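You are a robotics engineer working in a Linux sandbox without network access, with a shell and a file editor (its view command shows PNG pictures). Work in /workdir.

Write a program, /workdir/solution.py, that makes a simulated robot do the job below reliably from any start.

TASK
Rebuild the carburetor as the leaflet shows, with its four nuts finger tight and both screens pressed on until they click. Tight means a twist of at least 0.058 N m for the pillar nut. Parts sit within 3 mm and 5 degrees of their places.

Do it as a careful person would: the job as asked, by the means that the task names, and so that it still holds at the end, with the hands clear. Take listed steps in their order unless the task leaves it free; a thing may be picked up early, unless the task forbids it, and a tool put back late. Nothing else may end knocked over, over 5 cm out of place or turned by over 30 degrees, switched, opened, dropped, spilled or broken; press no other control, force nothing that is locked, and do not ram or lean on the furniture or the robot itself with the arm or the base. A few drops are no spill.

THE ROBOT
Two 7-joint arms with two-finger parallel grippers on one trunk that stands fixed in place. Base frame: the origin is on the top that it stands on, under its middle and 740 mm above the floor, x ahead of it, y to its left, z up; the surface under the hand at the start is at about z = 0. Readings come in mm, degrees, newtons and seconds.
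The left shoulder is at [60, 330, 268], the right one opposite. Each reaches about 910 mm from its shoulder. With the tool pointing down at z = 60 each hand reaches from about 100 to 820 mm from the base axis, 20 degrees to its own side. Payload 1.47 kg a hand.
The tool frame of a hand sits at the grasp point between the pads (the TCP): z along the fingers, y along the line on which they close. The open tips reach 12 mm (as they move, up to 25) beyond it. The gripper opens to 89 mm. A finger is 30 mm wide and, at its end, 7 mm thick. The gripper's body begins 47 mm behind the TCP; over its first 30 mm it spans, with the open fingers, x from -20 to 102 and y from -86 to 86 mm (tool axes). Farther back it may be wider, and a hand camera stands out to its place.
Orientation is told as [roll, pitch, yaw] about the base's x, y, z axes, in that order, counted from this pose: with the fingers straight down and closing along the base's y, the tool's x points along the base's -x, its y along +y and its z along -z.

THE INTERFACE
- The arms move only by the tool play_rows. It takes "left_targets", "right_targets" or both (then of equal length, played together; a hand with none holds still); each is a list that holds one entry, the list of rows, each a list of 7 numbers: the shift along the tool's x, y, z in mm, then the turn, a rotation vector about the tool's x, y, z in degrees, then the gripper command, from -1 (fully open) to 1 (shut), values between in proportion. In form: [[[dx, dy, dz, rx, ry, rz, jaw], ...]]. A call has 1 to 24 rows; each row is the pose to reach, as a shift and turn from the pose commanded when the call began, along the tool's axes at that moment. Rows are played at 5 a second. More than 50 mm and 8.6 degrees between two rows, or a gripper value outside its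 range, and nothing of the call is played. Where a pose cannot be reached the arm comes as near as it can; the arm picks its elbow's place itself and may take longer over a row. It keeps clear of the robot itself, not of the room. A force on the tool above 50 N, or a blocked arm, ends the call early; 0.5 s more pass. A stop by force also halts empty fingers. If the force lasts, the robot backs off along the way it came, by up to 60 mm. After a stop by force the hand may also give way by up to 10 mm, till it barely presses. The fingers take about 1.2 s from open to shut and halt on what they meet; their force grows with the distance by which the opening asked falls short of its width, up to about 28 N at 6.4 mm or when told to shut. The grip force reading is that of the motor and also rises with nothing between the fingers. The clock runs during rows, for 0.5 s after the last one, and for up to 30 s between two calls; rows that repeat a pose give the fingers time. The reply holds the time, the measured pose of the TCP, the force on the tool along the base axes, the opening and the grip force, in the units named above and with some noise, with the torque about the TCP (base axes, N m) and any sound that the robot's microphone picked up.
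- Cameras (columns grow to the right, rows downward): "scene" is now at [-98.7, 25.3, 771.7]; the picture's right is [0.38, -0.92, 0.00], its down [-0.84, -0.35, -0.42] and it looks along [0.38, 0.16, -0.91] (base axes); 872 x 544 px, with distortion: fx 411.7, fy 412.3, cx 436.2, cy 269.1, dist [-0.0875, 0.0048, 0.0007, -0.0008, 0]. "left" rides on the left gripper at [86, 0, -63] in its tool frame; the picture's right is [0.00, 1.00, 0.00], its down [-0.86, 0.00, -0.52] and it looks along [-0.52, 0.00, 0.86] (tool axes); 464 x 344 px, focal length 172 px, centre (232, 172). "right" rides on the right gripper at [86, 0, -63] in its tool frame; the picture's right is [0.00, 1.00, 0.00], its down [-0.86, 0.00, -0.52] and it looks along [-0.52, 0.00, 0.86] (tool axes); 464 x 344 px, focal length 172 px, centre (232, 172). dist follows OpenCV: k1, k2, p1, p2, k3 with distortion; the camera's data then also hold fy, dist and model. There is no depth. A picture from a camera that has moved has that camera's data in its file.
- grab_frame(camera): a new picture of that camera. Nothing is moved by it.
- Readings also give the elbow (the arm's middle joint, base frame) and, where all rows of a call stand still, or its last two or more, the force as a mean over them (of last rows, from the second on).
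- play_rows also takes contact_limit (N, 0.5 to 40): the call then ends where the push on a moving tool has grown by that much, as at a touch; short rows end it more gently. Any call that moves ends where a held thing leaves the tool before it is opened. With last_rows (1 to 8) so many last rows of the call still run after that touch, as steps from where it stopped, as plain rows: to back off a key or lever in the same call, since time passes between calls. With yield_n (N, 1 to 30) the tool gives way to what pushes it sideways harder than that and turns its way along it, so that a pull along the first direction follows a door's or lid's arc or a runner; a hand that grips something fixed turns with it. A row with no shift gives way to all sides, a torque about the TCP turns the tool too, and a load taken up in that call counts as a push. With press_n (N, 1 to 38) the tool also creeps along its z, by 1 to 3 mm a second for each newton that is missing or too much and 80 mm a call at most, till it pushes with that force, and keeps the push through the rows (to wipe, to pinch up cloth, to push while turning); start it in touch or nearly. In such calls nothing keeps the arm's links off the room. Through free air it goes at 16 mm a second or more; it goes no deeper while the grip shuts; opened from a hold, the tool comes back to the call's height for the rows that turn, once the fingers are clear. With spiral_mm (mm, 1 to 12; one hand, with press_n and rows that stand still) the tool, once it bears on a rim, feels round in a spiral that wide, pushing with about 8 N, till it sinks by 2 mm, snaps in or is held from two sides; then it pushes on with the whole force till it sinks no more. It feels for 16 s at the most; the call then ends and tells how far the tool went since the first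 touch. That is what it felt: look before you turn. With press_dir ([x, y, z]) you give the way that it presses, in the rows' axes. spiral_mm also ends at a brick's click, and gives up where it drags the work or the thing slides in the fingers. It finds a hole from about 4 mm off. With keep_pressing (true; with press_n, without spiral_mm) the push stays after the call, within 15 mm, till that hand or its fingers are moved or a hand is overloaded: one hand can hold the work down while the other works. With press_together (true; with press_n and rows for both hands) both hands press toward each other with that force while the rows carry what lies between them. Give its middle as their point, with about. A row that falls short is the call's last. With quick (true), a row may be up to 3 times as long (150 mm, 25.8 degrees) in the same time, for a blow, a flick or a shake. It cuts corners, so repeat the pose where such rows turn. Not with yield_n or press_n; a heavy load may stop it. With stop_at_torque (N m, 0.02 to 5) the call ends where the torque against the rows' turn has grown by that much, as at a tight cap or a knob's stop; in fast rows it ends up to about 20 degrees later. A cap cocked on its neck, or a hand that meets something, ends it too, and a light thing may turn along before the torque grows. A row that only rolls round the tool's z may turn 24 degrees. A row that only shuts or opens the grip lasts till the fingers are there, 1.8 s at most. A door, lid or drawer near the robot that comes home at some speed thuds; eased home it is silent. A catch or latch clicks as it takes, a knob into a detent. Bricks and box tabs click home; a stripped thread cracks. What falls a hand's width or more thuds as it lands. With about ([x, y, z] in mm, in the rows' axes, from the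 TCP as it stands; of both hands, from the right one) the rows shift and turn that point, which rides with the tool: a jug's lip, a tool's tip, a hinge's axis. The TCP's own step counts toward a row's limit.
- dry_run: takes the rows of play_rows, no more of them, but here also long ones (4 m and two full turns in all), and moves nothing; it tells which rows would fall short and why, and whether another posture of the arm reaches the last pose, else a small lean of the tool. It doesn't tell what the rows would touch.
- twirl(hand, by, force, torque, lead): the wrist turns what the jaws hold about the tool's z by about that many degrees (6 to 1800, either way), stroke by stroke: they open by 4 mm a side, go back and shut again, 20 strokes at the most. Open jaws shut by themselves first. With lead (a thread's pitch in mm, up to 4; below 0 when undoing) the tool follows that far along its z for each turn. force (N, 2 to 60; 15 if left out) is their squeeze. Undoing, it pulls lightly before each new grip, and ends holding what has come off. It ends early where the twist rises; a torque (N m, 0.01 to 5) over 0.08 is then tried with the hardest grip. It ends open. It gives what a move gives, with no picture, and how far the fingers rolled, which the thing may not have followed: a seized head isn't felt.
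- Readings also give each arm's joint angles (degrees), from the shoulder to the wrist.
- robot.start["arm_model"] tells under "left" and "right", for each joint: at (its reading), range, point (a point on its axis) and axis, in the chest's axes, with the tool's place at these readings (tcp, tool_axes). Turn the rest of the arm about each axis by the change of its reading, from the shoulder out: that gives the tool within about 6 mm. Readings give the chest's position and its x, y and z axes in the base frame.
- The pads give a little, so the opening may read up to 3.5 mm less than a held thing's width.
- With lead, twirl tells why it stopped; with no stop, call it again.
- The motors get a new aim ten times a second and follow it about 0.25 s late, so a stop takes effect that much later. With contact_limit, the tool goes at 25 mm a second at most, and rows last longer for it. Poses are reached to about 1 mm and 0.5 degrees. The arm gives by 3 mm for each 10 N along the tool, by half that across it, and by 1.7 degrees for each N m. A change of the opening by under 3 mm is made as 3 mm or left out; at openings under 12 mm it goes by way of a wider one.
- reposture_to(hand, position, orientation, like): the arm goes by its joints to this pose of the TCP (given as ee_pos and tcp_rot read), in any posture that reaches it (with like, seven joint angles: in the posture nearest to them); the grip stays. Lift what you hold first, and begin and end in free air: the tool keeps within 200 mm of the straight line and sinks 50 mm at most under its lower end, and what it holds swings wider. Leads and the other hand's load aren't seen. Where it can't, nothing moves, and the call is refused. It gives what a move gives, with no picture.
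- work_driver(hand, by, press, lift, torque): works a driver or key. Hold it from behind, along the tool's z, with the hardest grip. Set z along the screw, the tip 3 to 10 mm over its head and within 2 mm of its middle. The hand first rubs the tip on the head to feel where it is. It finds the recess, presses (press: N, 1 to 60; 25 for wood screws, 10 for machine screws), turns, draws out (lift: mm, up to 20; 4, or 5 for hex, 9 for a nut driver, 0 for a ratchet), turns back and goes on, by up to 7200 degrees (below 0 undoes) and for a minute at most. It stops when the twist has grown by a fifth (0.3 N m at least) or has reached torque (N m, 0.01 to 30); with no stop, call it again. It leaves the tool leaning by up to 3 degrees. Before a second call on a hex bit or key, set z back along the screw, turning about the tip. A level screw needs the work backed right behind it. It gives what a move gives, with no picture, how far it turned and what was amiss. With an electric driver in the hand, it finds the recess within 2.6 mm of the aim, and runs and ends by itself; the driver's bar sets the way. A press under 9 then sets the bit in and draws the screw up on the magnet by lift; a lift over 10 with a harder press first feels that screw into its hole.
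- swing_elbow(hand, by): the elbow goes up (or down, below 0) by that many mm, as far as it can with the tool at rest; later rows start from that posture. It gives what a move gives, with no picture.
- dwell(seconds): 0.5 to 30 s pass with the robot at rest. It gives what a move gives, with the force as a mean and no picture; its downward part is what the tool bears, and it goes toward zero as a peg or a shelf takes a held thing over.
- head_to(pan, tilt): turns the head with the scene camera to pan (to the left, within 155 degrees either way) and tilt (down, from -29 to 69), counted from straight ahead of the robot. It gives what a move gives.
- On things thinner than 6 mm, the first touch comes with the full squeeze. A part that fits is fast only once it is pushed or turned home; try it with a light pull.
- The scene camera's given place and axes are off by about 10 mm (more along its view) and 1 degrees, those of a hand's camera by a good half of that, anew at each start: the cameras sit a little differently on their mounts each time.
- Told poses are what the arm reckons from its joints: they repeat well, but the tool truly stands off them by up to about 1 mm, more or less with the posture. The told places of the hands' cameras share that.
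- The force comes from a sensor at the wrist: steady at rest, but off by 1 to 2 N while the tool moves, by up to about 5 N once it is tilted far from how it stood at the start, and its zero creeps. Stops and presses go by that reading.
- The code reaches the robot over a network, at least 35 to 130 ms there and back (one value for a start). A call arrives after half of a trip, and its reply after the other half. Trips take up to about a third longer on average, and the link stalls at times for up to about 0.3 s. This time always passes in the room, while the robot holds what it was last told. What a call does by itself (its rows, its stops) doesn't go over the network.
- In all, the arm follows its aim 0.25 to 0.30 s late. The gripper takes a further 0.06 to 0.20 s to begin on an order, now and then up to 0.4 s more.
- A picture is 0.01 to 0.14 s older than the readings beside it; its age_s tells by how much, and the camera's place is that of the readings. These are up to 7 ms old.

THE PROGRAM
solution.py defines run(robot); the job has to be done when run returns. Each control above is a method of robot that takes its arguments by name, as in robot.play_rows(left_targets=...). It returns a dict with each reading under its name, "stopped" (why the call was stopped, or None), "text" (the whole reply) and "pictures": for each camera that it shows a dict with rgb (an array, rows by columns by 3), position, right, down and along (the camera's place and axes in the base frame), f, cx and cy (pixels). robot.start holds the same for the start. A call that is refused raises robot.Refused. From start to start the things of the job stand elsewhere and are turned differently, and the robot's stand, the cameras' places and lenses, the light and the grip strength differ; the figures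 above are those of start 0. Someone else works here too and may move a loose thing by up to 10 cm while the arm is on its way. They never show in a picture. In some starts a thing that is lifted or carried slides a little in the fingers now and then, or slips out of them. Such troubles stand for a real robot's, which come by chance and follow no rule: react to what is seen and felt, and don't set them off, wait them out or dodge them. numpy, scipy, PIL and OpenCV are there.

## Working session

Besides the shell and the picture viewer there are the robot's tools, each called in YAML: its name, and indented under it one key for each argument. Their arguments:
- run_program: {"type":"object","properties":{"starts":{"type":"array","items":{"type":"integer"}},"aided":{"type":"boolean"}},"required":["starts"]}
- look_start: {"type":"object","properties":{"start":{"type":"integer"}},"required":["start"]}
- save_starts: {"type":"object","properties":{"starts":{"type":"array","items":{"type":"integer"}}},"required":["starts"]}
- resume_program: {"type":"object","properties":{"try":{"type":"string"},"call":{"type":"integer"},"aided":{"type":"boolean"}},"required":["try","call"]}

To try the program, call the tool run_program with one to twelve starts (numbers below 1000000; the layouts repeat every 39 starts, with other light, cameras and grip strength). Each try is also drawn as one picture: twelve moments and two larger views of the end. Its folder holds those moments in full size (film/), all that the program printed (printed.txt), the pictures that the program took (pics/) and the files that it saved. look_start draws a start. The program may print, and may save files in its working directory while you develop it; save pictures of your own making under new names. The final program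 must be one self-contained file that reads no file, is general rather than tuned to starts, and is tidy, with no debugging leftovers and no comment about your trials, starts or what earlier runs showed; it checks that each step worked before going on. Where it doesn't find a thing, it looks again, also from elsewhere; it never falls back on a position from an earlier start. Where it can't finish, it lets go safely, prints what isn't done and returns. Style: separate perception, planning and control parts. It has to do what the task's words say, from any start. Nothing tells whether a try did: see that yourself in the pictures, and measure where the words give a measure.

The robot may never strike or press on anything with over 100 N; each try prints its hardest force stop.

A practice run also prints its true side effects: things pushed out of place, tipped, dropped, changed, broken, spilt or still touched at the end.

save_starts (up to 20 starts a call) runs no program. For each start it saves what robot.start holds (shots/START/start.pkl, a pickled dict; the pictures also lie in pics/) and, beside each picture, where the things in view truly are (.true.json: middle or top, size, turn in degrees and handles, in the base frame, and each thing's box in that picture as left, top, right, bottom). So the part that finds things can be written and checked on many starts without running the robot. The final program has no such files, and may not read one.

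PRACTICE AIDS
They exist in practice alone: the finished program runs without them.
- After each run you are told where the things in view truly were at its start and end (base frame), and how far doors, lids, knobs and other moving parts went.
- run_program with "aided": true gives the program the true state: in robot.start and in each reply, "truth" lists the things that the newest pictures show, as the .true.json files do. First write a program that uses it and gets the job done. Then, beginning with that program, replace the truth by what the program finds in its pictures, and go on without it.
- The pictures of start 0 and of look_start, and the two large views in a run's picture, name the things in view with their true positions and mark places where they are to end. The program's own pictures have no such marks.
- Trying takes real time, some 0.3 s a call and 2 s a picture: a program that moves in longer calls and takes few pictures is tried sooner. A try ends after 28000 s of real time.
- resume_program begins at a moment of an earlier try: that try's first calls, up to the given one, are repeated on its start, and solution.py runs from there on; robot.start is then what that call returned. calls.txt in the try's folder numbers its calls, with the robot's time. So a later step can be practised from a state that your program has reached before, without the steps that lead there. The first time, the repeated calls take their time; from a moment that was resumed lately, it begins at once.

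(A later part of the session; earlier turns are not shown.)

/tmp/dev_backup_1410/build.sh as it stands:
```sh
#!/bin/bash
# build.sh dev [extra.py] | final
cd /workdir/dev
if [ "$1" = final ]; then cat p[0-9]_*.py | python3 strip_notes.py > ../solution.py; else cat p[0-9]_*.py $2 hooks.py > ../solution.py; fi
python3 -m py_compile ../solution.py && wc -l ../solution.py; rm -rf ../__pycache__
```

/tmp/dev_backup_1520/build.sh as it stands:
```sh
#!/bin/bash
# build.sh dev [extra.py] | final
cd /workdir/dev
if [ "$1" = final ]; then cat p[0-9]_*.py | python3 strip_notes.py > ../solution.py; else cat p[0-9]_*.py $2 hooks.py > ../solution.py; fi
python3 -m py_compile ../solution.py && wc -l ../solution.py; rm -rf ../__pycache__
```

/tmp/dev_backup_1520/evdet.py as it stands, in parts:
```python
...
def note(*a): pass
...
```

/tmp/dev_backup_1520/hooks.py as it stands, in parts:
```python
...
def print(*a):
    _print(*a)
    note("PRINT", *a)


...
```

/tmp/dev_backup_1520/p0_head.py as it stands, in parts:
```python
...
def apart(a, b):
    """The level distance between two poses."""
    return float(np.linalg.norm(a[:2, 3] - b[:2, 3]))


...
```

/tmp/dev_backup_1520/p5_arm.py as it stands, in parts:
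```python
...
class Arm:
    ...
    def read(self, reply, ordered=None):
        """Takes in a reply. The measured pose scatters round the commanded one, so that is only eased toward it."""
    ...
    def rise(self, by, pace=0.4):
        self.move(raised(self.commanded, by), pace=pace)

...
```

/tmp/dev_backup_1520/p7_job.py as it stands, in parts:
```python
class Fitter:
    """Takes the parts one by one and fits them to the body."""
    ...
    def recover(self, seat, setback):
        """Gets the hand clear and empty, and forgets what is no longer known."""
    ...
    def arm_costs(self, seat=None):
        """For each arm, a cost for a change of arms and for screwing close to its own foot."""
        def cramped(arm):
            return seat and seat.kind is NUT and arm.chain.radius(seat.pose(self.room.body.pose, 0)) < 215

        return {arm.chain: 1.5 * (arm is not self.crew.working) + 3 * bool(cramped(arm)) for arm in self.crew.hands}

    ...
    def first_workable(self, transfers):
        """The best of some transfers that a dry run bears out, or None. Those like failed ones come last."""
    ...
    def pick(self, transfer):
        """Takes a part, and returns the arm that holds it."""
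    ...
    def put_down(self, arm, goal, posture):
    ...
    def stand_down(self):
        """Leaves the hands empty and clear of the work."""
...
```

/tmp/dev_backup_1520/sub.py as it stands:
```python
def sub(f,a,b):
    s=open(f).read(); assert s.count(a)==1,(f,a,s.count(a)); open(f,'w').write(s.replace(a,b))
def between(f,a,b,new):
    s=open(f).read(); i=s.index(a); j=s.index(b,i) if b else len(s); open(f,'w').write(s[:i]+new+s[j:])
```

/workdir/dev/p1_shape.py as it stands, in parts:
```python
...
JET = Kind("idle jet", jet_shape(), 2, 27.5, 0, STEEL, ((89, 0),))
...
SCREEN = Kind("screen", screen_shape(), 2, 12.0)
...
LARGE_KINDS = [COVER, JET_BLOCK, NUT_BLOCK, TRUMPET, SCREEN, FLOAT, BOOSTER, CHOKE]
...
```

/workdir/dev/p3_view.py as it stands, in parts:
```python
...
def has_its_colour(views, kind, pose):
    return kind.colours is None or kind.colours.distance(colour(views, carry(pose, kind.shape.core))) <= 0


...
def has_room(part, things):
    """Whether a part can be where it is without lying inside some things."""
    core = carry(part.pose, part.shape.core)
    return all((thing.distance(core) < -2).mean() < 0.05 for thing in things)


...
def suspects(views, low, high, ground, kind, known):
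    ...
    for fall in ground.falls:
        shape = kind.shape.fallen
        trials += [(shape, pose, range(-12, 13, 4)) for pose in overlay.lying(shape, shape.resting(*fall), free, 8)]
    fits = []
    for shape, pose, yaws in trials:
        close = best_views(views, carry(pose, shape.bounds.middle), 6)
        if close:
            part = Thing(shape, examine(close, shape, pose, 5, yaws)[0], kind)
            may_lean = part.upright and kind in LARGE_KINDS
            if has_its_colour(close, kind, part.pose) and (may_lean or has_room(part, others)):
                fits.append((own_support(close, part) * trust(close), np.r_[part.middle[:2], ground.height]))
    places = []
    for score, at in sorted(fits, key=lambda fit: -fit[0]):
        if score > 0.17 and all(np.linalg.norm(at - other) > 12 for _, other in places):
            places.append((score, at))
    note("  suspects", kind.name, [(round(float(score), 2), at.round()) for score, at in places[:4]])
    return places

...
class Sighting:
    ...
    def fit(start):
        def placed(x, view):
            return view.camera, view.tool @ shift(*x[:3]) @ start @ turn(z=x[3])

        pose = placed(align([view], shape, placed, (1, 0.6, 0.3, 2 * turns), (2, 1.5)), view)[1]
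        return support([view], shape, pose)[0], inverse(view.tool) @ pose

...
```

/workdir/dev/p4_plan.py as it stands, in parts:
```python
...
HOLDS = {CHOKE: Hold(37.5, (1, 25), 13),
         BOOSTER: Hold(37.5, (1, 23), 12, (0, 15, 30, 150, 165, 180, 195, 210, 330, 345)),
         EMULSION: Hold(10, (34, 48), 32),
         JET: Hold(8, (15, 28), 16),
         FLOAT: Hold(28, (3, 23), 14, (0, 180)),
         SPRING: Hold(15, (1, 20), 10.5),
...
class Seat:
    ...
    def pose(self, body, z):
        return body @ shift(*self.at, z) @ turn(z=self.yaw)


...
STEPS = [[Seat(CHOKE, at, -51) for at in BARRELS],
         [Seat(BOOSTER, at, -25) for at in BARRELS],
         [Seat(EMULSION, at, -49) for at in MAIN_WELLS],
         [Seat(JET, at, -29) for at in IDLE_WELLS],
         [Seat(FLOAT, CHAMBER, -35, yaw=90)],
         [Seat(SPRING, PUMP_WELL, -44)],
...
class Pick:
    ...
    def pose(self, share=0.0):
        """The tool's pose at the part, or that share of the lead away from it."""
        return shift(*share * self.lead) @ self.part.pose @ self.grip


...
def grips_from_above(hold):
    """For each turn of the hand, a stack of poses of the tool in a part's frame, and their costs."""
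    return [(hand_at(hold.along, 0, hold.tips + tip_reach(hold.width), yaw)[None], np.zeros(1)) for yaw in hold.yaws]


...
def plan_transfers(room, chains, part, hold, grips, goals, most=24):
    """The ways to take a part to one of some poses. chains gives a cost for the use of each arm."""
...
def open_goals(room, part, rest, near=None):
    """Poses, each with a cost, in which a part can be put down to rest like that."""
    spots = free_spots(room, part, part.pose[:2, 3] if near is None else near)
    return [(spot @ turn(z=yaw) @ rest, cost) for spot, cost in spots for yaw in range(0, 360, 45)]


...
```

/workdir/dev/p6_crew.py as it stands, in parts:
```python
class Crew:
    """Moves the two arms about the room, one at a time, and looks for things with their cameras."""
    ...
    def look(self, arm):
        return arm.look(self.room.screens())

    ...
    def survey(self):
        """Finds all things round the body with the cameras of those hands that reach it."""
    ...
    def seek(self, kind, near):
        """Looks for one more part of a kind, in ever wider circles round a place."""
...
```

```bash
cd /workdir; for s in 23 24 26; do echo "=== $s"; awk '/PLAN screen/{p=1} p' runs/037_start$s/notes.txt | cut -c1-200; done
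```

```text
=== 23
[495 1434s] PLAN screen [436.  94.] left 7.01 3.89 lean 28 28 lead [14. -8. 31.] gap 69 to [345. 290.   0.] [  87.  -22.  -28.  136.  -10.   66. -121.]
[499 1451s]  seen [ 0.11 -0.08  0.  ] 0.0 0.57
[502 1457s]  gripped 52.8 2.1 [-0.2 -0.5  2.3] [-0.2  -0.1   0.42]
[504 1460s]   after slip 51.5 52.8 0.0
[504 1460s] PRINT Setback: the screen slipped out of the fingers.
[504 1460s] SETBACK [449.8  86.2  60. ] 51.5
[514 1482s]   suspects screen [(0.76, array([449.,  84.,   0.])), (0.22, array([451.,  71.,   0.]))]
[514 1482s]   suspects screen [(0.19, array([468., -57.,  22.]))]
[520 1500s]   recognise screen [448.51  83.76   0.  ] 2 [(0.76, 0)]
[520 1500s] FOUND screen [448.13  83.41   9.77] 0 0.76
[521 1509s] UNWIND left [  83.     9.  -150.4  110.2    4.4   77.6   96.2] [-73.76  -7.81   8.27 110.33   1.04  77.31  99.  ]
[523 1513s] PLAN screen [ 161. -219.] left 4.54 1.78 lean 28 28 lead [12. 12. 31.] gap 69 to [ 270. -135.    0.] [-71.  -8.   5. 110.   0.  78.  99.]
[526 1521s]  seen [-0.96  0.48  0.35] 0.0 0.5
[529 1528s]  gripped 55.1 4.3 [-0.3 -0.1  0.5] [ 0.54  0.17 -0.58]
[532 1537s]  put down [-0.24  0.1   1.1 ] [-0.6 -0.5 -0.2]
[535 1540s]   dry run: left hand would fall short: row 8, 9, 10, 11, 12, 13, 14, 15, 16, 17, 18, 19, 20, 21, 22, 23, 24 (row 8: the arm would meet the robot's body; short by 0.0 mm and 67.0 degrees; a
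[536 1540s]   dry run: left hand would fall short: row 8, 9, 10, 11 (row 8: the arm would meet the robot's body; short by 0.0 mm and 67.0 degrees; another posture of the arm reaches the last pose)
[537 1540s]   dry run: left hand would fall short: row 8, 9, 10, 11, 12, 13, 14, 15, 16, 17, 18, 19, 20, 21, 22, 23, 24 (row 8: the arm would meet the robot's body; short by 0.0 mm and 54.0 degrees; a
[538 1540s]   dry run: left hand would fall short: row 8, 9, 10, 11 (row 8: the arm would meet the robot's body; short by 0.0 mm and 54.0 degrees; another posture of the arm reaches the last pose)
[539 1540s]   dry run: left hand would fall short: row 7, 8, 9, 10, 11, 12, 13, 14, 15, 16, 17, 18, 19, 20, 21, 22, 23, 24 (row 7: the arm would meet the robot's body; short by 0.0 mm and 67.0 degrees
[540 1540s]   dry run: left hand would fall short: row 7, 8, 9, 10, 11 (row 7: the arm would meet the robot's body; short by 0.0 mm and 67.0 degrees; another posture of the arm reaches the last pose)
[542 1550s] UNWIND left [-82.7  -7.9  16.3 110.1   2.5  77.4  97.8] [-71.83  -7.6    6.21 110.17   1.05  77.36  99.  ]
[543 1550s]   dry run: left hand would fall short: row 6, 7, 8, 9, 10, 11, 12, 13, 14, 15, 16, 17, 18, 19, 20, 21, 22, 23, 24 (row 6: joint 7 at its end (1 is at the shoulder); short by 41.0 mm and 88
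[544 1550s]   dry run: left hand would fall short: row 6, 7, 8, 9, 10, 11 (row 6: joint 7 at its end (1 is at the shoulder); short by 41.0 mm and 88.0 degrees; another posture of the arm reaches the l
[545 1550s]   dry run: left hand would fall short: row 9, 10, 11, 12, 13, 14, 15, 16, 17, 18, 19, 20, 21, 22, 23, 24 (row 9: the arm would meet the robot's body; short by 58.0 mm and 151.0 degrees; an
[546 1550s]   dry run: left hand would fall short: row 9, 10, 11 (row 9: the arm would meet the robot's body; short by 58.0 mm and 151.0 degrees; another posture of the arm reaches the last pose)
[547 1550s]   dry run: left hand would fall short: row 9, 10, 11, 12, 13, 14, 15, 16, 17, 18, 19, 20, 21, 22 (row 9: the arm would meet the robot's body; short by 62.0 mm and 164.0 degrees; another po
[548 1550s]   dry run: left hand would fall short: row 9, 10, 11 (row 9: the arm would meet the robot's body; short by 62.0 mm and 164.0 degrees; another posture of the arm reaches the last pose)
[549 1550s]   dry run: left hand would fall short: row 10, 11, 12, 13, 14, 15, 18, 19, 20, 21, 22, 23, 24 (row 10: the arm would meet the robot's body; short by 71.0 mm and 171.0 degrees; another post
[550 1550s]   dry run: left hand would fall short: row 10, 11 (row 10: the arm would meet the robot's body; short by 71.0 mm and 171.0 degrees; another posture of the arm reaches the last pose)
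[551 1550s] PLAN screen [ 269. -135.] left 0.55 0.0 lean 0 0 lead [ 0.  0. 32.] gap 69.0 to [305. 120. 153.] [-83.  -8.  16. 110.   2.  77.  98.]
[554 1560s]  seen [0.87 0.69 0.  ] 0.0 0.66
[557 1566s]  gripped 53.3 0.0 [-0.7 -0.5  0.7] [ 0.15  0.71 -0.4 ]
[559 1569s]   after slip 51.5 53.3 0.1
[559 1569s] PRINT Setback: the screen slipped out of the fingers.
[559 1569s] SETBACK [ 270.  -134.3   57.8] 51.5
[569 1594s]   suspects screen [(0.79, array([ 267., -142.,    0.]))]
[569 1594s]   suspects screen [(0.18, array([ 405., -192.,   22.]))]
[573 1600s]   recognise screen [ 267.31 -142.      0.  ] 2 [(0.77, 0)]
[573 1600s] FOUND screen [ 267.22 -141.91   10.21] 0 0.77
[574 1600s] PLAN screen [ 267. -142.] right 0.54 0.0 lean 0 0 lead [ 0.  0. 32.] gap 69.0 to [305. 120. 153.] [  6. -50.  55. 170.  49.  56.  17.]
[576 1605s]  seen [-0.69  0.3   0.29] 0.0 0.74
[579 1610s]  gripped 52.8 2.7 [-0.4  0.4  2.1] [ 0.06 -0.09  0.5 ]
[583 1618s]   in hand 0.26 -0.5 0.32
[583 1618s]  held [-0.72  0.24 -0.09] 52.5
[583 1618s]  site [0.32 0.27 0.01] 0.36
[586 1624s]  lowered False [0. 0.] [ 0.2   0.36 40.38] [-0.1  0.5  0.5]
[587 1626s]  lowered True [0. 0.] [-0.72  0.72 35.58] [-0.8  0.7  1.2]
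[591 1633s]  touched 58.25
[593 1637s]  pressed True 56.42 [-4.8 -4.2 20.8] snap
[596 1650s] UNWIND right [-129.   -15.1   56.4  109.7   12.8   79.1   80.3] [-74.36  -7.73   8.52 110.13   1.28  77.62  90.  ]
[598 1651s]   dry run: right hand would fall short: row 7, 8, 9, 10, 11, 12, 13, 14, 15, 16, 17, 18, 19, 20, 21, 22, 23, 24 (row 7: joint 7 at its end (1 is at the shoulder); short by 38.0 mm and 100.
[599 1651s]   dry run: right hand would fall short: row 7, 8, 9, 10, 11 (row 7: joint 7 at its end (1 is at the shoulder); short by 38.0 mm and 100.0 degrees; another posture of the arm reaches the la
[600 1651s] PLAN screen [448.  83.] right 6.65 3.39 lean 14 14 lead [ 0.  0. 34.] gap 69 to [ 345. -135.    0.] [-73.  -8.   8. 110.   1.  78.  90.]
[604 1664s]  seen [-0.65  0.92  0.73] 0.0 0.61
[607 1669s]  gripped 51.5 2.6 [-0.1  0.4  1.1] [ 0.49 -0.51  0.27]
[611 1682s]  put down [ 0.61 -0.06 -0.3 ] [-0.1  0.4  0.2]
[614 1685s]   dry run: right hand would fall short: row 10, 11, 12, 13, 14, 15, 16, 17, 18, 19, 20, 21, 22, 23, 24 (row 10: joint 7 at its end (1 is at the shoulder); short by 3.0 mm and 45.0 degrees;
[615 1685s]   dry run: right hand would fall short: row 10, 11 (row 10: joint 7 at its end (1 is at the shoulder); short by 3.0 mm and 45.0 degrees; another posture of the arm reaches the last pose)
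[616 1685s]   dry run: right hand would fall short: row 9, 10, 11, 12, 13, 14, 15, 16, 17, 18, 19, 20, 21, 22, 23, 24 (row 9: joint 7 at its end (1 is at the shoulder); short by 0.0 mm and 30.0 degree
[617 1685s]   dry run: right hand would fall short: row 9, 10, 11 (row 9: joint 7 at its end (1 is at the shoulder); short by 0.0 mm and 30.0 degrees; another posture of the arm reaches the last pose)
[618 1685s] PLAN screen [ 345. -135.] right 0.55 0.0 lean 0 0 lead [ 0.  0. 32.] gap 69.0 to [305.  30. 153.] [-24. -13.  56. 154.  42.  36.  71.]
[620 1690s]  seen [ 0.2  -0.71  0.  ] 0.0 0.63
[623 1696s]  gripped 52.5 2.0 [-0.4 -0.1  1.7] [ 0.07  0.68 -0.2 ]
[627 1702s]   in hand 0.31 -1.0 0.38
[627 1702s]  held [-0.8   0.17 -0.05] 51.5
[627 1702s]  site [0.04 0.4  0.03] 0.33
[630 1708s]  lowered True [0. 0.] [ 0.53 -0.09 40.52] [-0.2  0.2  0.7]
[631 1710s]  lowered True [0. 0.] [ 0.63 -0.49 37.62] [-0.2 -0.5  1. ]
[635 1717s]  touched 58.37
[637 1721s]  pressed True 56.65 [-5.5 -4.9 20.6] snap
[638 1723s] PRINT The carburetor is rebuilt.
[639 1728s] real 2985.42 cpu 95.35 wall 16:14:17
=== 24
[530 1582s] PLAN screen [133.  73.] left 0.62 0.08 lean 0 0 lead [ 0.  0. 32.] gap 69.0 to [305.  70. 153.] [  43.  -12.   15.  130.    5.   62. -131.]
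[533 1591s]  seen [0.1  0.66 0.52] 0.0 0.76
[536 1596s]  gripped 52.4 2.0 [-0.7  1.9  1.9] [-0.29  0.14  0.5 ]
[540 1603s]   in hand 0.32 -0.0 0.32
[540 1603s]  held [0.38 0.01 0.06] 52.4
[540 1603s]  site [-0.28 -0.03  0.57] 0.35
[543 1609s]  lowered False [0. 0.] [-0.03  0.34 38.97] [-0.8  1.6  0.4]
[544 1611s]  lowered False [0. 0.] [ 0.43 -0.24 35.07] [-1.2  0.5  4.8]
[548 1619s]  touched 58.55
[550 1624s]  pressed True 56.52 [-9.3  6.8 21.7] snap
[552 1625s] PLAN screen [ 204. -339.] left 7.15 3.97 lean 56 56 lead [26. 26. 25.] gap 69 to [ 295. -185.    0.] [ 11. -25.  32. 139.  15.  63.   4.]
[555 1638s]  seen [-0.04  0.23  0.5 ] 0.0 0.86
[558 1644s]  gripped 52.4 2.5 [-1.2  2.7  0.9] [-0.37  0.69  0.47]
[562 1659s]  put down [0.75 0.02 0.53] [-1.   2.   0.1]
[565 1662s]   dry run: left hand would fall short: row 21, 22, 23 (row 21: the arm would meet the robot's body; short by 4.0 mm and 73.0 degrees; another posture of the arm reaches the last pose)
[567 1662s] PLAN screen [ 296. -185.] left 0.54 0.0 lean 0 0 lead [ 0.  0. 32.] gap 69.0 to [305. -20. 153.] [  32.   67.   33.   56.   14.   96. -127.]
[570 1671s]  seen [-0.1   0.03  0.  ] 0.0 0.76
[573 1677s]  gripped 52.4 1.2 [-0.6  1.6  1.2] [-0.51 -0.11  0.3 ]
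[575 1680s]   after slip 51.6 52.4 0.0
[575 1680s] PRINT Setback: the screen slipped out of the fingers.
[575 1680s] SETBACK [ 296.2 -184.5   58. ] 51.6
[585 1704s]   suspects screen [(0.76, array([ 299., -183.,    0.]))]
[585 1704s]   suspects screen [(0.25, array([ 449., -127.,   22.]))]
[589 1712s]   recognise screen [ 298.65 -182.85    0.  ] 2 [(0.8, 0)]
[589 1712s] FOUND screen [ 298.57 -182.59   10.18] 0 0.8
[590 1712s] PLAN screen [ 299. -183.] right 0.54 0.0 lean 0 0 lead [ 0.  0. 32.] gap 69.0 to [305. -20. 153.] [ 42. -24.   9. 166.   6.  38. 135.]
[593 1719s]  seen [-0.37 -0.27  0.32] 0.0 0.76
[596 1725s]  gripped 52.4 2.1 [-1.3  0.2  2. ] [-0.2   0.37  0.  ]
[600 1731s]   in hand 0.44 -0.0 0.44
[600 1731s]  held [0.46 0.04 0.1 ] 52.4
[600 1731s]  site [-0.37 -0.07  0.42] 0.33
[603 1737s]  lowered False [0. 0.] [-0.11 -0.04 39.09] [-0.3  0.2  0.1]
[604 1739s]  lowered False [0. 0.] [ 0.75  0.34 34.99] [ 1.  -1.6  4.4]
[608 1747s]  touched 58.75
[610 1752s]  pressed True 56.94 [-6.4 -7.1 20.8] snap
[611 1754s] PRINT The carburetor is rebuilt.
[612 1759s] real 2937.14 cpu 103.55 wall 16:12:48
=== 26
[558 1627s] PLAN screen [615. 290.] left 4.73 1.28 lean 14 14 lead [ 0.  0. 34.] gap 69 to [496. 390.   0.] [ 25. -15.  33. 131.   9.  62.  44.]
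[561 1652s]  seen [-0.57  0.56  0.65] 0.0 0.7
[564 1657s]  gripped 50.0 3.2 [-0.3  1.   1.2] [-0.52 -0.1   0.67]
[567 1666s]  put down [ 0.06  0.4  -0.3 ] [ 0.   0.9 -0.1]
[570 1669s]   dry run: left hand would fall short: row 8, 9, 10, 11, 12, 13, 14, 15, 16, 17, 20, 21, 22, 23, 24 (row 8: joint 7 at its end (1 is at the shoulder); short by 1.0 mm and 51.0 degrees; ano
[571 1669s]   dry run: left hand would fall short: row 8, 9, 10, 11 (row 8: joint 7 at its end (1 is at the shoulder); short by 1.0 mm and 51.0 degrees; another posture of the arm reaches the last pos
[572 1669s]   dry run: left hand would fall short: row 9, 10, 11, 12, 13, 14, 15, 16, 17, 18, 19, 20, 21, 22, 23, 24 (row 9: joint 7 at its end (1 is at the shoulder); short by 0.0 mm and 35.0 degrees
[573 1669s]   dry run: left hand would fall short: row 9, 10, 11 (row 9: joint 7 at its end (1 is at the shoulder); short by 0.0 mm and 35.0 degrees; another posture of the arm reaches the last pose)
[574 1669s]   dry run: left hand would fall short: row 9, 10, 11, 12, 13, 14, 15, 16, 17, 18, 19, 20, 21, 22, 23, 24 (row 9: joint 7 at its end (1 is at the shoulder); short by 0.0 mm and 50.0 degrees
[575 1669s]   dry run: left hand would fall short: row 9, 10, 11 (row 9: joint 7 at its end (1 is at the shoulder); short by 0.0 mm and 50.0 degrees; another posture of the arm reaches the last pose)
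[576 1674s] UNWIND left [-41.   -8.3 -22.3 110.   -3.1  77.8 102.8] [-74.74  -7.69   8.92 110.02   1.35  77.76  99.  ]
[578 1675s]   dry run: left hand would fall short: row 8, 9, 10, 11, 12, 13, 14, 15, 16, 17, 18, 19, 20, 21, 22, 23, 24 (row 8: joint 7 at its end (1 is at the shoulder); short by 12.0 mm and 71.0 deg
[579 1675s]   dry run: left hand would fall short: row 8, 9, 10, 11 (row 8: joint 7 at its end (1 is at the shoulder); short by 12.0 mm and 71.0 degrees; another posture of the arm reaches the last po
[580 1675s] PLAN screen [496. 390.] left 0.54 0.0 lean 0 0 lead [ 0.  0. 32.] gap 69.0 to [305.  70. 153.] [-72.  -8.   6. 110.   1.  78.  99.]
[582 1679s]  seen [-0.73  0.46  0.  ] 0.0 0.74
[585 1684s]  gripped 50.4 10.6 [0.2 0.9 1.1] [0.67 0.21 0.9 ]
[587 1687s]   after slip 52.4 50.4 1.0
[587 1687s] PRINT Setback: the screen slid in the fingers.
[587 1687s] SETBACK [494.6 390.4  37.4] 52.4
[590 1698s]  put down [ 0.25 -0.59  1.3 ] [ 0.5  0.4 -0.5]
[593 1701s] PLAN screen [496. 389.] left 0.54 0.0 lean 0 0 lead [ 0.  0. 32.] gap 69.0 to [305.  70. 153.] [-57.  14.  49. 134. -16.  38. -41.]
[595 1706s]  seen [-0.39  0.35  0.  ] 0.0 0.75
[598 1711s]  gripped 50.4 3.1 [0.2 0.4 1.1] [-0.06  0.1   1.  ]
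[602 1719s]   in hand 0.31 -1.0 0.35
[602 1719s]  held [0.06 0.12 0.  ] 50.4
[602 1719s]  site [-0.3   0.55  0.42] 0.28
[605 1725s]  lowered False [0. 0.] [-0.03  0.14 39.98] [1.6 0.  0.7]
[606 1727s]  lowered True [0. 0.] [ 0.22  0.04 36.98] [-0.1  1.4  1.4]
[610 1733s]  touched 58.34
[612 1738s]  pressed True 56.73 [-3.3  6.3 20.5] snap
[615 1748s]   dry run: right hand would fall short: row 10, 16 (row 10: joint 2, 4 at its end (1 is at the shoulder); short by 48.0 mm and 223.0 degrees; another posture of the arm reaches the last po
[616 1748s]   dry run: right hand would fall short: row 10 (row 10: joint 2, 4 at its end (1 is at the shoulder); short by 48.0 mm and 223.0 degrees; another posture of the arm reaches the last pose)
[617 1748s]   dry run: right hand would fall short: row 9, 17, 18, 19, 20, 21, 22, 23, 24 (row 9: the arm would meet the robot's body; short by 58.0 mm and 190.0 degrees; another posture of the arm re
[618 1748s]   dry run: right hand would fall short: row 9 (row 9: the arm would meet the robot's body; short by 58.0 mm and 190.0 degrees; another posture of the arm reaches the last pose)
[619 1748s]   dry run: right hand would fall short: row 6, 7, 8, 9, 10, 11, 12, 13, 14, 15, 16, 17, 18, 19 (row 6: the arm would meet the robot's body; short by 4.0 mm and 16.0 degrees; another postur
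[620 1748s]   dry run: right hand would fall short: row 6, 7, 8, 9, 10, 11 (row 6: the arm would meet the robot's body; short by 4.0 mm and 16.0 degrees; another posture of the arm reaches the last po
[621 1749s] UNWIND right [-38.3  -8.3 -24.6 109.9  -3.7  77.9  55.8] [-54.35  -7.63  -9.74 109.93  -1.5   77.85  54.  ]
[622 1749s]   dry run: right hand would fall short: row 6, 7, 8, 9, 10, 11, 12, 13, 14, 15, 16, 17, 18, 19 (row 6: the arm would meet the robot's body; short by 4.0 mm and 16.0 degrees; another postur
[623 1749s]   dry run: right hand would fall short: row 6, 7, 8, 9, 10, 11 (row 6: the arm would meet the robot's body; short by 4.0 mm and 16.0 degrees; another posture of the arm reaches the last po
[624 1749s] PLAN screen [  81. -234.] right 12.68 7.93 lean 28 28 lead [ 4.  7. 33.] gap 69 to [ 321. -210.    0.] [-38.  -8. -25. 110.  -4.  78.  56.]
[628 1772s]  seen [-0.47  0.2   0.48] 0.0 0.5
[631 1778s]  gripped 52.0 1.8 [0.1 0.2 0.6] [ 0.31 -0.23  0.32]
[636 1796s]  put down [0.04 0.21 1.2 ] [0.  0.7 0.3]
[639 1799s] PLAN screen [ 321. -210.] right 0.53 0.0 lean 0 0 lead [ 0.  0. 32.] gap 69.0 to [306. -20. 153.] [ 25.   1.   9. 143. -14.  62. -17.]
[641 1805s]  seen [-0.14  0.08  0.  ] 0.0 0.66
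[644 1811s]  gripped 52.4 2.6 [-0.3  0.6  0.3] [ 0.29  0.78 -0.2 ]
[648 1818s]   in hand 0.38 -0.0 0.38
[648 1818s]  held [ 0.37 -0.24  0.06] 52.0
[648 1818s]  site [0.04 0.32 0.34] 0.42
[651 1824s]  lowered False [0. 0.] [ 0.47 -0.   39.6 ] [0.1 0.2 0.9]
[652 1826s]  lowered False [0. 0.] [ 0.73  0.32 35.  ] [-0.6 -0.1  4.3]
[656 1833s]  touched 58.97
[658 1837s]  pressed True 57.03 [-5.3 -4.9 20.2] snap
[659 1839s] PRINT The carburetor is rebuilt.
[660 1844s] real 3080.47 cpu 148.37 wall 16:15:11
```

```bash
cd /workdir/dev; cat > /tmp/a.py <<'E'
exec(open('sub.py').read())
sub('p3_view.py','''            may_lean = part.upright and kind in LARGE_KINDS
            if has_its_colour(close, kind, part.pose) and (may_lean or has_room(part, others)):''','''            may_lean = part.upright and kind in LARGE_KINDS
            if has_its_colour(close, kind, part.pose) and (may_lean or has_room(part, others) and ground.holds(part.middle)):''')
E
python3 - < /tmp/a.py; cat > x5.py <<'E'


# experiment: a jet on the plate, then screens carried with several squeezes
def run(robot):
    crew = Crew(robot)
    crew.survey()
    fitter, room = Fitter(crew), crew.room
    if any(t.kind is JET and t.pose[2, 3] > 5 for t in room.things):
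        room.things = [t for t in room.things if not (t.kind is JET and t.pose[2, 3] < 5)]
        try:
            fitter.fit(STEPS[3][0])
            note("DONE jet")
        except Setback as setback:
            print("FAILED", setback)
        return
    seat = STEPS[10][0]
    for k in range(15):
        squeeze = (4.5, 7, 9.5)[k % 3]
        hold = replace(HOLDS[SCREEN], squeeze=squeeze, narrowest=58.5 - squeeze)
        try:
            if SCREEN in fitter.last_seen:
                crew.seek(SCREEN, fitter.last_seen.pop(SCREEN))
            options = []
            for part in [t for t in room.things if t.kind is SCREEN and t.upright]:
                goals = [(g, c) for g, c in open_goals(room, part, np.eye(4)) if apart(g, part.pose) > 80]
                options += plan_transfers(room, fitter.arm_costs(), part, hold, grips_from_above(hold), goals, 6)
            transfer = fitter.first_workable(options)
            if not transfer:
                note("no plan")
                break
            note("SQUEEZE", squeeze)
            arm = fitter.pick(transfer)
            arm.rise(60, 0.6)
            arm.look()
            fitter.put_down(arm, transfer.goal, transfer.posture)
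            note("OK", squeeze)
        except Setback as setback:
            note("BAD", squeeze, setback)
            try:
                fitter.recover(seat, setback)
            except Setback:
                break
    fitter.stand_down()
E
./build.sh dev x5.py
```

```text
2670 ../solution.py
```

run_program:
  starts: [22,61,24,23,3,9,14,17]

```text
start 22: the program ran to its end; ended at 308 s after 129 calls; force stops 0; side effects: none; picture: runs/039_start22/film.png
truly, at the start (base frame, mm): choke tube middle [168.0, -207.0, 13.0], turned 136.0 degrees; choke tube middle [362.0, -267.0, 13.0], turned -111.0 degrees; booster venturi middle [164.0, 86.0, 12.0], turned -178.0 degrees; booster venturi middle [549.0, -326.0, 12.0], turned 116.0 degrees; emulsion tube middle [478.0, -105.0, 28.0], turned -92.0 degrees; emulsion tube middle [477.0, -151.0, 28.0], turned -83.0 degrees; idle jet middle [416.0, -351.0, 14.0], turned 130.0 degrees; fuel float middle [177.0, -48.0, 17.0], turned -59.0 degrees; pump spring middle [168.0, -287.0, 10.0], turned -45.0 degrees; pump plunger middle [348.0, -129.0, 18.0], turned -135.0 degrees; carburetor cover middle [327.0, 222.0, 17.0], turned -91.0 degrees; air trumpet middle [373.0, 378.0, 18.0], turned 3.0 degrees; air trumpet middle [601.0, 318.0, 18.0], turned -57.0 degrees; pillar nut middle [158.0, 230.0, 25.0], turned -28.0 degrees; pillar nut middle [443.0, 407.0, 25.0], turned -36.0 degrees; pillar nut middle [461.0, 120.0, 25.0], turned -163.0 degrees
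truly, at the end (base frame, mm): choke tube middle [168.0, -207.0, 13.0], turned 136.0 degrees; choke tube middle [362.0, -267.0, 13.0], turned -111.0 degrees; booster venturi middle [164.0, 86.0, 12.0], turned -178.0 degrees; booster venturi middle [549.0, -326.0, 12.0], turned 116.0 degrees; emulsion tube middle [478.0, -105.0, 28.0], turned -92.0 degrees; emulsion tube middle [477.0, -151.0, 28.0], turned -83.0 degrees; idle jet middle [291.0, 36.0, 103.0], turned 42.0 degrees; idle jet middle [416.0, -351.0, 14.0], turned 130.0 degrees; fuel float middle [177.0, -48.0, 17.0], turned -59.0 degrees; pump spring middle [168.0, -287.0, 10.0], turned -45.0 degrees; pump plunger middle [348.0, -129.0, 18.0], turned -135.0 degrees; carburetor cover middle [327.0, 222.0, 17.0], turned -91.0 degrees; air trumpet middle [373.0, 378.0, 18.0], turned 3.0 degrees; air trumpet middle [601.0, 318.0, 18.0], turned -57.0 degrees; pillar nut middle [158.0, 230.0, 25.0], turned -28.0 degrees; pillar nut middle [443.0, 407.0, 25.0], turned -36.0 degrees

start 61: the program ran to its end; ended at 239 s after 102 calls; force stops 0; side effects: none; picture: runs/039_start61/film.png
truly, at the start (base frame, mm): choke tube middle [168.0, -207.0, 13.0], turned 136.0 degrees; choke tube middle [362.0, -267.0, 13.0], turned -111.0 degrees; booster venturi middle [164.0, 86.0, 12.0], turned -178.0 degrees; booster venturi middle [549.0, -326.0, 12.0], turned 116.0 degrees; emulsion tube middle [478.0, -105.0, 28.0], turned -92.0 degrees; emulsion tube middle [477.0, -151.0, 28.0], turned -83.0 degrees; idle jet middle [350.0, 104.0, 22.0], turned 84.0 degrees; idle jet middle [416.0, -351.0, 14.0], turned 130.0 degrees; fuel float middle [177.0, -48.0, 17.0], turned -59.0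 degrees; pump spring middle [168.0, -287.0, 10.0], turned -45.0 degrees; pump plunger middle [348.0, -129.0, 18.0], turned -135.0 degrees; carburetor cover middle [327.0, 222.0, 17.0], turned -91.0 degrees; air trumpet middle [373.0, 378.0, 18.0], turned 3.0 degrees; air trumpet middle [601.0, 318.0, 18.0], turned -57.0 degrees; pillar nut middle [158.0, 230.0, 25.0], turned -28.0 degrees; pillar nut middle [443.0, 407.0, 25.0], turned -36.0 degrees
truly, at the end (base frame, mm): choke tube middle [168.0, -207.0, 13.0], turned 136.0 degrees; choke tube middle [362.0, -267.0, 13.0], turned -111.0 degrees; booster venturi middle [164.0, 86.0, 12.0], turned -178.0 degrees; booster venturi middle [549.0, -326.0, 12.0], turned 116.0 degrees; emulsion tube middle [478.0, -105.0, 28.0], turned -92.0 degrees; emulsion tube middle [477.0, -151.0, 28.0], turned -83.0 degrees; idle jet middle [291.0, 35.0, 103.0], turned 41.0 degrees; idle jet middle [416.0, -351.0, 14.0], turned 130.0 degrees; fuel float middle [177.0, -48.0, 17.0], turned -59.0 degrees; pump spring middle [168.0, -287.0, 10.0], turned -45.0 degrees; pump plunger middle [348.0, -129.0, 18.0], turned -135.0 degrees; carburetor cover middle [327.0, 222.0, 17.0], turned -91.0 degrees; air trumpet middle [373.0, 378.0, 18.0], turned 3.0 degrees; air trumpet middle [601.0, 318.0, 18.0], turned -57.0 degrees; pillar nut middle [158.0, 230.0, 25.0], turned -28.0 degrees; pillar nut middle [443.0, 407.0, 25.0], turned -36.0 degrees

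start 24: the program ran to its end; ended at 614 s after 288 calls; force stops 0; side effects: none; picture: runs/039_start24/film.png
truly, at the start (base frame, mm): choke tube middle [142.0, -132.0, 13.0], turned 77.0 degrees; choke tube middle [459.0, -8.0, 13.0], turned -25.0 degrees; booster venturi middle [296.0, -190.0, 12.0], turned 17.0 degrees; booster venturi middle [175.0, -55.0, 12.0], turned 179.0 degrees; emulsion tube middle [463.0, -112.0, 28.0], turned -77.0 degrees; emulsion tube middle [473.0, -157.0, 28.0], turned -68.0 degrees; idle jet middle [521.0, -302.0, 14.0], turned 144.0 degrees; idle jet middle [189.0, -275.0, 14.0], turned 147.0 degrees; fuel float middle [315.0, -281.0, 17.0], turned 178.0 degrees; pump spring middle [347.0, -88.0, 10.0], turned 30.0 degrees; pump plunger middle [266.0, -120.0, 18.0], turned 115.0 degrees; carburetor cover middle [310.0, 222.0, 17.0], turned -90.0 degrees; air trumpet middle [219.0, 367.0, 18.0], turned 100.0 degrees; air trumpet middle [369.0, 380.0, 18.0], turned -102.0 degrees; pillar nut middle [414.0, 172.0, 25.0], turned -152.0 degrees; pillar nut middle [227.0, 431.0, 25.0], turned -128.0 degrees
truly, at the end (base frame, mm): choke tube middle [142.0, -132.0, 13.0], turned 77.0 degrees; choke tube middle [459.0, -8.0, 13.0], turned -25.0 degrees; booster venturi middle [296.0, -190.0, 12.0], turned 17.0 degrees; booster venturi middle [175.0, -55.0, 12.0], turned 179.0 degrees; emulsion tube middle [463.0, -112.0, 28.0], turned -77.0 degrees; emulsion tube middle [473.0, -157.0, 28.0], turned -68.0 degrees; idle jet middle [521.0, -302.0, 14.0], turned 144.0 degrees; idle jet middle [189.0, -275.0, 14.0], turned 147.0 degrees; fuel float middle [315.0, -281.0, 17.0], turned 178.0 degrees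; pump spring middle [347.0, -88.0, 10.0], turned 30.0 degrees; pump plunger middle [266.0, -120.0, 18.0], turned 115.0 degrees; carburetor cover middle [310.0, 222.0, 17.0], turned -90.0 degrees; air trumpet middle [219.0, 367.0, 18.0], turned 100.0 degrees; air trumpet middle [369.0, 380.0, 18.0], turned -102.0 degrees; pillar nut middle [414.0, 172.0, 25.0], turned -152.0 degrees; pillar nut middle [227.0, 431.0, 25.0], turned -128.0 degrees

start 23: the program ran to its end; ended at 157 s after 68 calls; force stops 0; side effects: none; picture: runs/039_start23/film.png
truly, at the start (base frame, mm): choke tube middle [481.0, 8.0, 13.0], turned -48.0 degrees; choke tube middle [281.0, -159.0, 13.0], turned 101.0 degrees; booster venturi middle [194.0, 28.0, 12.0], turned -49.0 degrees; booster venturi middle [135.0, 112.0, 12.0], turned -14.0 degrees; emulsion tube middle [461.0, -64.0, 28.0], turned -107.0 degrees; emulsion tube middle [448.0, -108.0, 28.0], turned -98.0 degrees; idle jet middle [314.0, -248.0, 14.0], turned 82.0 degrees; idle jet middle [305.0, -66.0, 14.0], turned -30.0 degrees; fuel float middle [508.0, -258.0, 17.0], turned -167.0 degrees; pump spring middle [353.0, -147.0, 10.0], turned 41.0 degrees; pump plunger middle [116.0, 1.0, 18.0], turned -173.0 degrees; carburetor cover middle [277.0, 252.0, 17.0], turned 21.0 degrees; air trumpet middle [272.0, 431.0, 18.0], turned 54.0 degrees; air trumpet middle [620.0, 417.0, 18.0], turned -23.0 degrees; pillar nut middle [432.0, 481.0, 25.0], turned 132.0 degrees; pillar nut middle [507.0, 396.0, 25.0], turned -170.0 degrees
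truly, at the end (base frame, mm): choke tube middle [481.0, 8.0, 13.0], turned -48.0 degrees; choke tube middle [281.0, -159.0, 13.0], turned 101.0 degrees; booster venturi middle [194.0, 28.0, 12.0], turned -49.0 degrees; booster venturi middle [135.0, 112.0, 12.0], turned -14.0 degrees; emulsion tube middle [461.0, -64.0, 28.0], turned -107.0 degrees; emulsion tube middle [448.0, -108.0, 28.0], turned -98.0 degrees; idle jet middle [314.0, -248.0, 14.0], turned 82.0 degrees; idle jet middle [305.0, -66.0, 14.0], turned -30.0 degrees; fuel float middle [508.0, -258.0, 17.0], turned -167.0 degrees; pump spring middle [353.0, -147.0, 10.0], turned 41.0 degrees; pump plunger middle [116.0, 1.0, 18.0], turned -173.0 degrees; carburetor cover middle [277.0, 252.0, 17.0], turned 21.0 degrees; air trumpet middle [272.0, 431.0, 18.0], turned 54.0 degrees; air trumpet middle [620.0, 417.0, 18.0], turned -23.0 degrees; pillar nut middle [432.0, 481.0, 25.0], turned 132.0 degrees; pillar nut middle [507.0, 396.0, 25.0], turned -170.0 degrees

start 3: the program ran to its end; ended at 557 s after 309 calls; force stops 0; side effects: none; picture: runs/039_start3/film.png
truly, at the start (base frame, mm): choke tube middle [335.0, -253.0, 13.0], turned -111.0 degrees; choke tube middle [204.0, -99.0, 13.0], turned 100.0 degrees; booster venturi middle [138.0, 103.0, 12.0], turned -144.0 degrees; booster venturi middle [163.0, -2.0, 12.0], turned -76.0 degrees; emulsion tube middle [472.0, -92.0, 28.0], turned -89.0 degrees; emulsion tube middle [473.0, -138.0, 28.0], turned -80.0 degrees; idle jet middle [252.0, -293.0, 14.0], turned -110.0 degrees; idle jet middle [158.0, -163.0, 14.0], turned -160.0 degrees; fuel float middle [358.0, -330.0, 17.0], turned 61.0 degrees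; pump spring middle [427.0, -151.0, 10.0], turned -9.0 degrees; pump plunger middle [386.0, -158.0, 18.0], turned 15.0 degrees; carburetor cover middle [228.0, 282.0, 17.0], turned 92.0 degrees; air trumpet middle [265.0, 433.0, 18.0], turned -165.0 degrees; air trumpet middle [518.0, 397.0, 18.0], turned -64.0 degrees; pillar nut middle [459.0, 184.0, 25.0], turned -176.0 degrees; pillar nut middle [308.0, 144.0, 25.0], turned -113.0 degrees
truly, at the end (base frame, mm): choke tube middle [335.0, -253.0, 13.0], turned -111.0 degrees; choke tube middle [204.0, -99.0, 13.0], turned 100.0 degrees; booster venturi middle [138.0, 103.0, 12.0], turned -144.0 degrees; booster venturi middle [163.0, -2.0, 12.0], turned -76.0 degrees; emulsion tube middle [472.0, -92.0, 28.0], turned -89.0 degrees; emulsion tube middle [473.0, -138.0, 28.0], turned -80.0 degrees; idle jet middle [252.0, -293.0, 14.0], turned -110.0 degrees; idle jet middle [158.0, -163.0, 14.0], turned -160.0 degrees; fuel float middle [358.0, -330.0, 17.0], turned 61.0 degrees; pump spring middle [427.0, -151.0, 10.0], turned -9.0 degrees; pump plunger middle [386.0, -158.0, 18.0], turned 15.0 degrees; carburetor cover middle [228.0, 282.0, 17.0], turned 92.0 degrees; air trumpet middle [265.0, 433.0, 18.0], turned -165.0 degrees; air trumpet middle [518.0, 397.0, 18.0], turned -64.0 degrees; pillar nut middle [459.0, 184.0, 25.0], turned -176.0 degrees; pillar nut middle [308.0, 144.0, 25.0], turned -113.0 degrees

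start 9: the program ran to its end; ended at 510 s after 268 calls; force stops 0; side effects: none; picture: runs/039_start9/film.png
truly, at the start (base frame, mm): choke tube middle [117.0, -70.0, 13.0], turned -140.0 degrees; choke tube middle [247.0, -375.0, 13.0], turned 21.0 degrees; booster venturi middle [197.0, -227.0, 12.0], turned 138.0 degrees; booster venturi middle [407.0, -76.0, 12.0], turned -121.0 degrees; emulsion tube middle [452.0, -155.0, 28.0], turned -94.0 degrees; emulsion tube middle [449.0, -201.0, 28.0], turned -85.0 degrees; idle jet middle [183.0, -343.0, 14.0], turned 122.0 degrees; idle jet middle [216.0, -311.0, 14.0], turned -53.0 degrees; fuel float middle [279.0, -175.0, 17.0], turned -124.0 degrees; pump spring middle [160.0, -150.0, 10.0], turned -127.0 degrees; pump plunger middle [173.0, -98.0, 18.0], turned -18.0 degrees; carburetor cover middle [260.0, 172.0, 17.0], turned -90.0 degrees; air trumpet middle [193.0, 314.0, 18.0], turned -174.0 degrees; air trumpet middle [290.0, 380.0, 18.0], turned -11.0 degrees; pillar nut middle [540.0, 273.0, 25.0], turned 42.0 degrees; pillar nut middle [134.0, 127.0, 25.0], turned -154.0 degrees
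truly, at the end (base frame, mm): choke tube middle [117.0, -70.0, 13.0], turned -140.0 degrees; choke tube middle [247.0, -375.0, 13.0], turned 21.0 degrees; booster venturi middle [197.0, -227.0, 12.0], turned 138.0 degrees; booster venturi middle [407.0, -76.0, 12.0], turned -121.0 degrees; emulsion tube middle [452.0, -155.0, 28.0], turned -94.0 degrees; emulsion tube middle [449.0, -201.0, 28.0], turned -85.0 degrees; idle jet middle [183.0, -343.0, 14.0], turned 122.0 degrees; idle jet middle [216.0, -311.0, 14.0], turned -53.0 degrees; fuel float middle [279.0, -175.0, 17.0], turned -124.0 degrees; pump spring middle [160.0, -150.0, 10.0], turned -127.0 degrees; pump plunger middle [173.0, -98.0, 18.0], turned -18.0 degrees; carburetor cover middle [260.0, 172.0, 17.0], turned -90.0 degrees; air trumpet middle [193.0, 314.0, 18.0], turned -174.0 degrees; air trumpet middle [290.0, 380.0, 18.0], turned -11.0 degrees; pillar nut middle [540.0, 273.0, 25.0], turned 42.0 degrees; pillar nut middle [134.0, 127.0, 25.0], turned -154.0 degrees

start 14: the program ran to its end; ended at 672 s after 305 calls; force stops 0; side effects: none; picture: runs/039_start14/film.png
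truly, at the start (base frame, mm): choke tube middle [469.0, 109.0, 13.0], turned -10.0 degrees; choke tube middle [172.0, 46.0, 13.0], turned 67.0 degrees; booster venturi middle [379.0, -104.0, 12.0], turned -67.0 degrees; booster venturi middle [302.0, -152.0, 12.0], turned 25.0 degrees; emulsion tube middle [485.0, 53.0, 28.0], turned -85.0 degrees; emulsion tube middle [489.0, 7.0, 28.0], turned -76.0 degrees; idle jet middle [311.0, 134.0, 14.0], turned 53.0 degrees; idle jet middle [310.0, -86.0, 14.0], turned -147.0 degrees; fuel float middle [114.0, -42.0, 17.0], turned -36.0 degrees; pump spring middle [311.0, 94.0, 10.0], turned 79.0 degrees; pump plunger middle [269.0, 110.0, 18.0], turned 93.0 degrees; carburetor cover middle [236.0, 401.0, 17.0], turned 78.0 degrees; air trumpet middle [208.0, 560.0, 18.0], turned -31.0 degrees; air trumpet middle [445.0, 615.0, 18.0], turned -148.0 degrees; pillar nut middle [354.0, 614.0, 25.0], turned 109.0 degrees; pillar nut middle [581.0, 529.0, 25.0], turned -2.0 degrees
truly, at the end (base frame, mm): choke tube middle [469.0, 109.0, 13.0], turned -10.0 degrees; choke tube middle [172.0, 46.0, 13.0], turned 67.0 degrees; booster venturi middle [379.0, -104.0, 12.0], turned -67.0 degrees; booster venturi middle [302.0, -152.0, 12.0], turned 25.0 degrees; emulsion tube middle [485.0, 53.0, 28.0], turned -85.0 degrees; emulsion tube middle [489.0, 7.0, 28.0], turned -76.0 degrees; idle jet middle [311.0, 134.0, 14.0], turned 53.0 degrees; idle jet middle [310.0, -86.0, 14.0], turned -147.0 degrees; fuel float middle [114.0, -42.0, 17.0], turned -36.0 degrees; pump spring middle [311.0, 94.0, 10.0], turned 79.0 degrees; pump plunger middle [269.0, 110.0, 18.0], turned 93.0 degrees; carburetor cover middle [236.0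, 401.0, 17.0], turned 78.0 degrees; air trumpet middle [208.0, 560.0, 18.0], turned -31.0 degrees; air trumpet middle [445.0, 615.0, 18.0], turned -148.0 degrees; pillar nut middle [354.0, 614.0, 25.0], turned 109.0 degrees; pillar nut middle [581.0, 529.0, 25.0], turned -2.0 degrees

start 17: the program ran to its end; ended at 116 s after 55 calls; force stops 0; side effects: none; picture: runs/039_start17/film.png
truly, at the start (base frame, mm): choke tube middle [160.0, 235.0, 13.0], turned -78.0 degrees; choke tube middle [293.0, 152.0, 13.0], turned 90.0 degrees; booster venturi middle [415.0, -40.0, 12.0], turned -168.0 degrees; booster venturi middle [365.0, 115.0, 12.0], turned -106.0 degrees; emulsion tube middle [477.0, 192.0, 28.0], turned -80.0 degrees; emulsion tube middle [485.0, 147.0, 28.0], turned -71.0 degrees; idle jet middle [513.0, 244.0, 14.0], turned 135.0 degrees; idle jet middle [309.0, -43.0, 14.0], turned 180.0 degrees; fuel float middle [576.0, 46.0, 17.0], turned -87.0 degrees; pump spring middle [425.0, 181.0, 10.0], turned 77.0 degrees; pump plunger middle [514.0, 312.0, 18.0], turned 82.0 degrees; carburetor cover middle [217.0, 501.0, 17.0], turned 34.0 degrees; air trumpet middle [162.0, 681.0, 18.0], turned 101.0 degrees; air trumpet middle [574.0, 645.0, 18.0], turned -39.0 degrees; pillar nut middle [344.0, 567.0, 25.0], turned -123.0 degrees; pillar nut middle [347.0, 715.0, 25.0], turned -173.0 degrees
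truly, at the end (base frame, mm): choke tube middle [160.0, 235.0, 13.0], turned -78.0 degrees; choke tube middle [293.0, 152.0, 13.0], turned 90.0 degrees; booster venturi middle [415.0, -40.0, 12.0], turned -168.0 degrees; booster venturi middle [365.0, 115.0, 12.0], turned -106.0 degrees; emulsion tube middle [477.0, 192.0, 28.0], turned -80.0 degrees; emulsion tube middle [485.0, 147.0, 28.0], turned -71.0 degrees; idle jet middle [513.0, 244.0, 14.0], turned 135.0 degrees; idle jet middle [309.0, -43.0, 14.0], turned 180.0 degrees; fuel float middle [576.0, 46.0, 17.0], turned -87.0 degrees; pump spring middle [425.0, 181.0, 10.0], turned 77.0 degrees; pump plunger middle [514.0, 312.0, 18.0], turned 82.0 degrees; carburetor cover middle [217.0, 501.0, 17.0], turned 34.0 degrees; air trumpet middle [574.0, 645.0, 18.0], turned -39.0 degrees; pillar nut middle [344.0, 567.0, 25.0], turned -123.0 degrees; pillar nut middle [347.0, 715.0, 25.0], turned -173.0 degrees; pillar nut middle [360.0, 490.0, 25.0], turned 96.0 degrees
```

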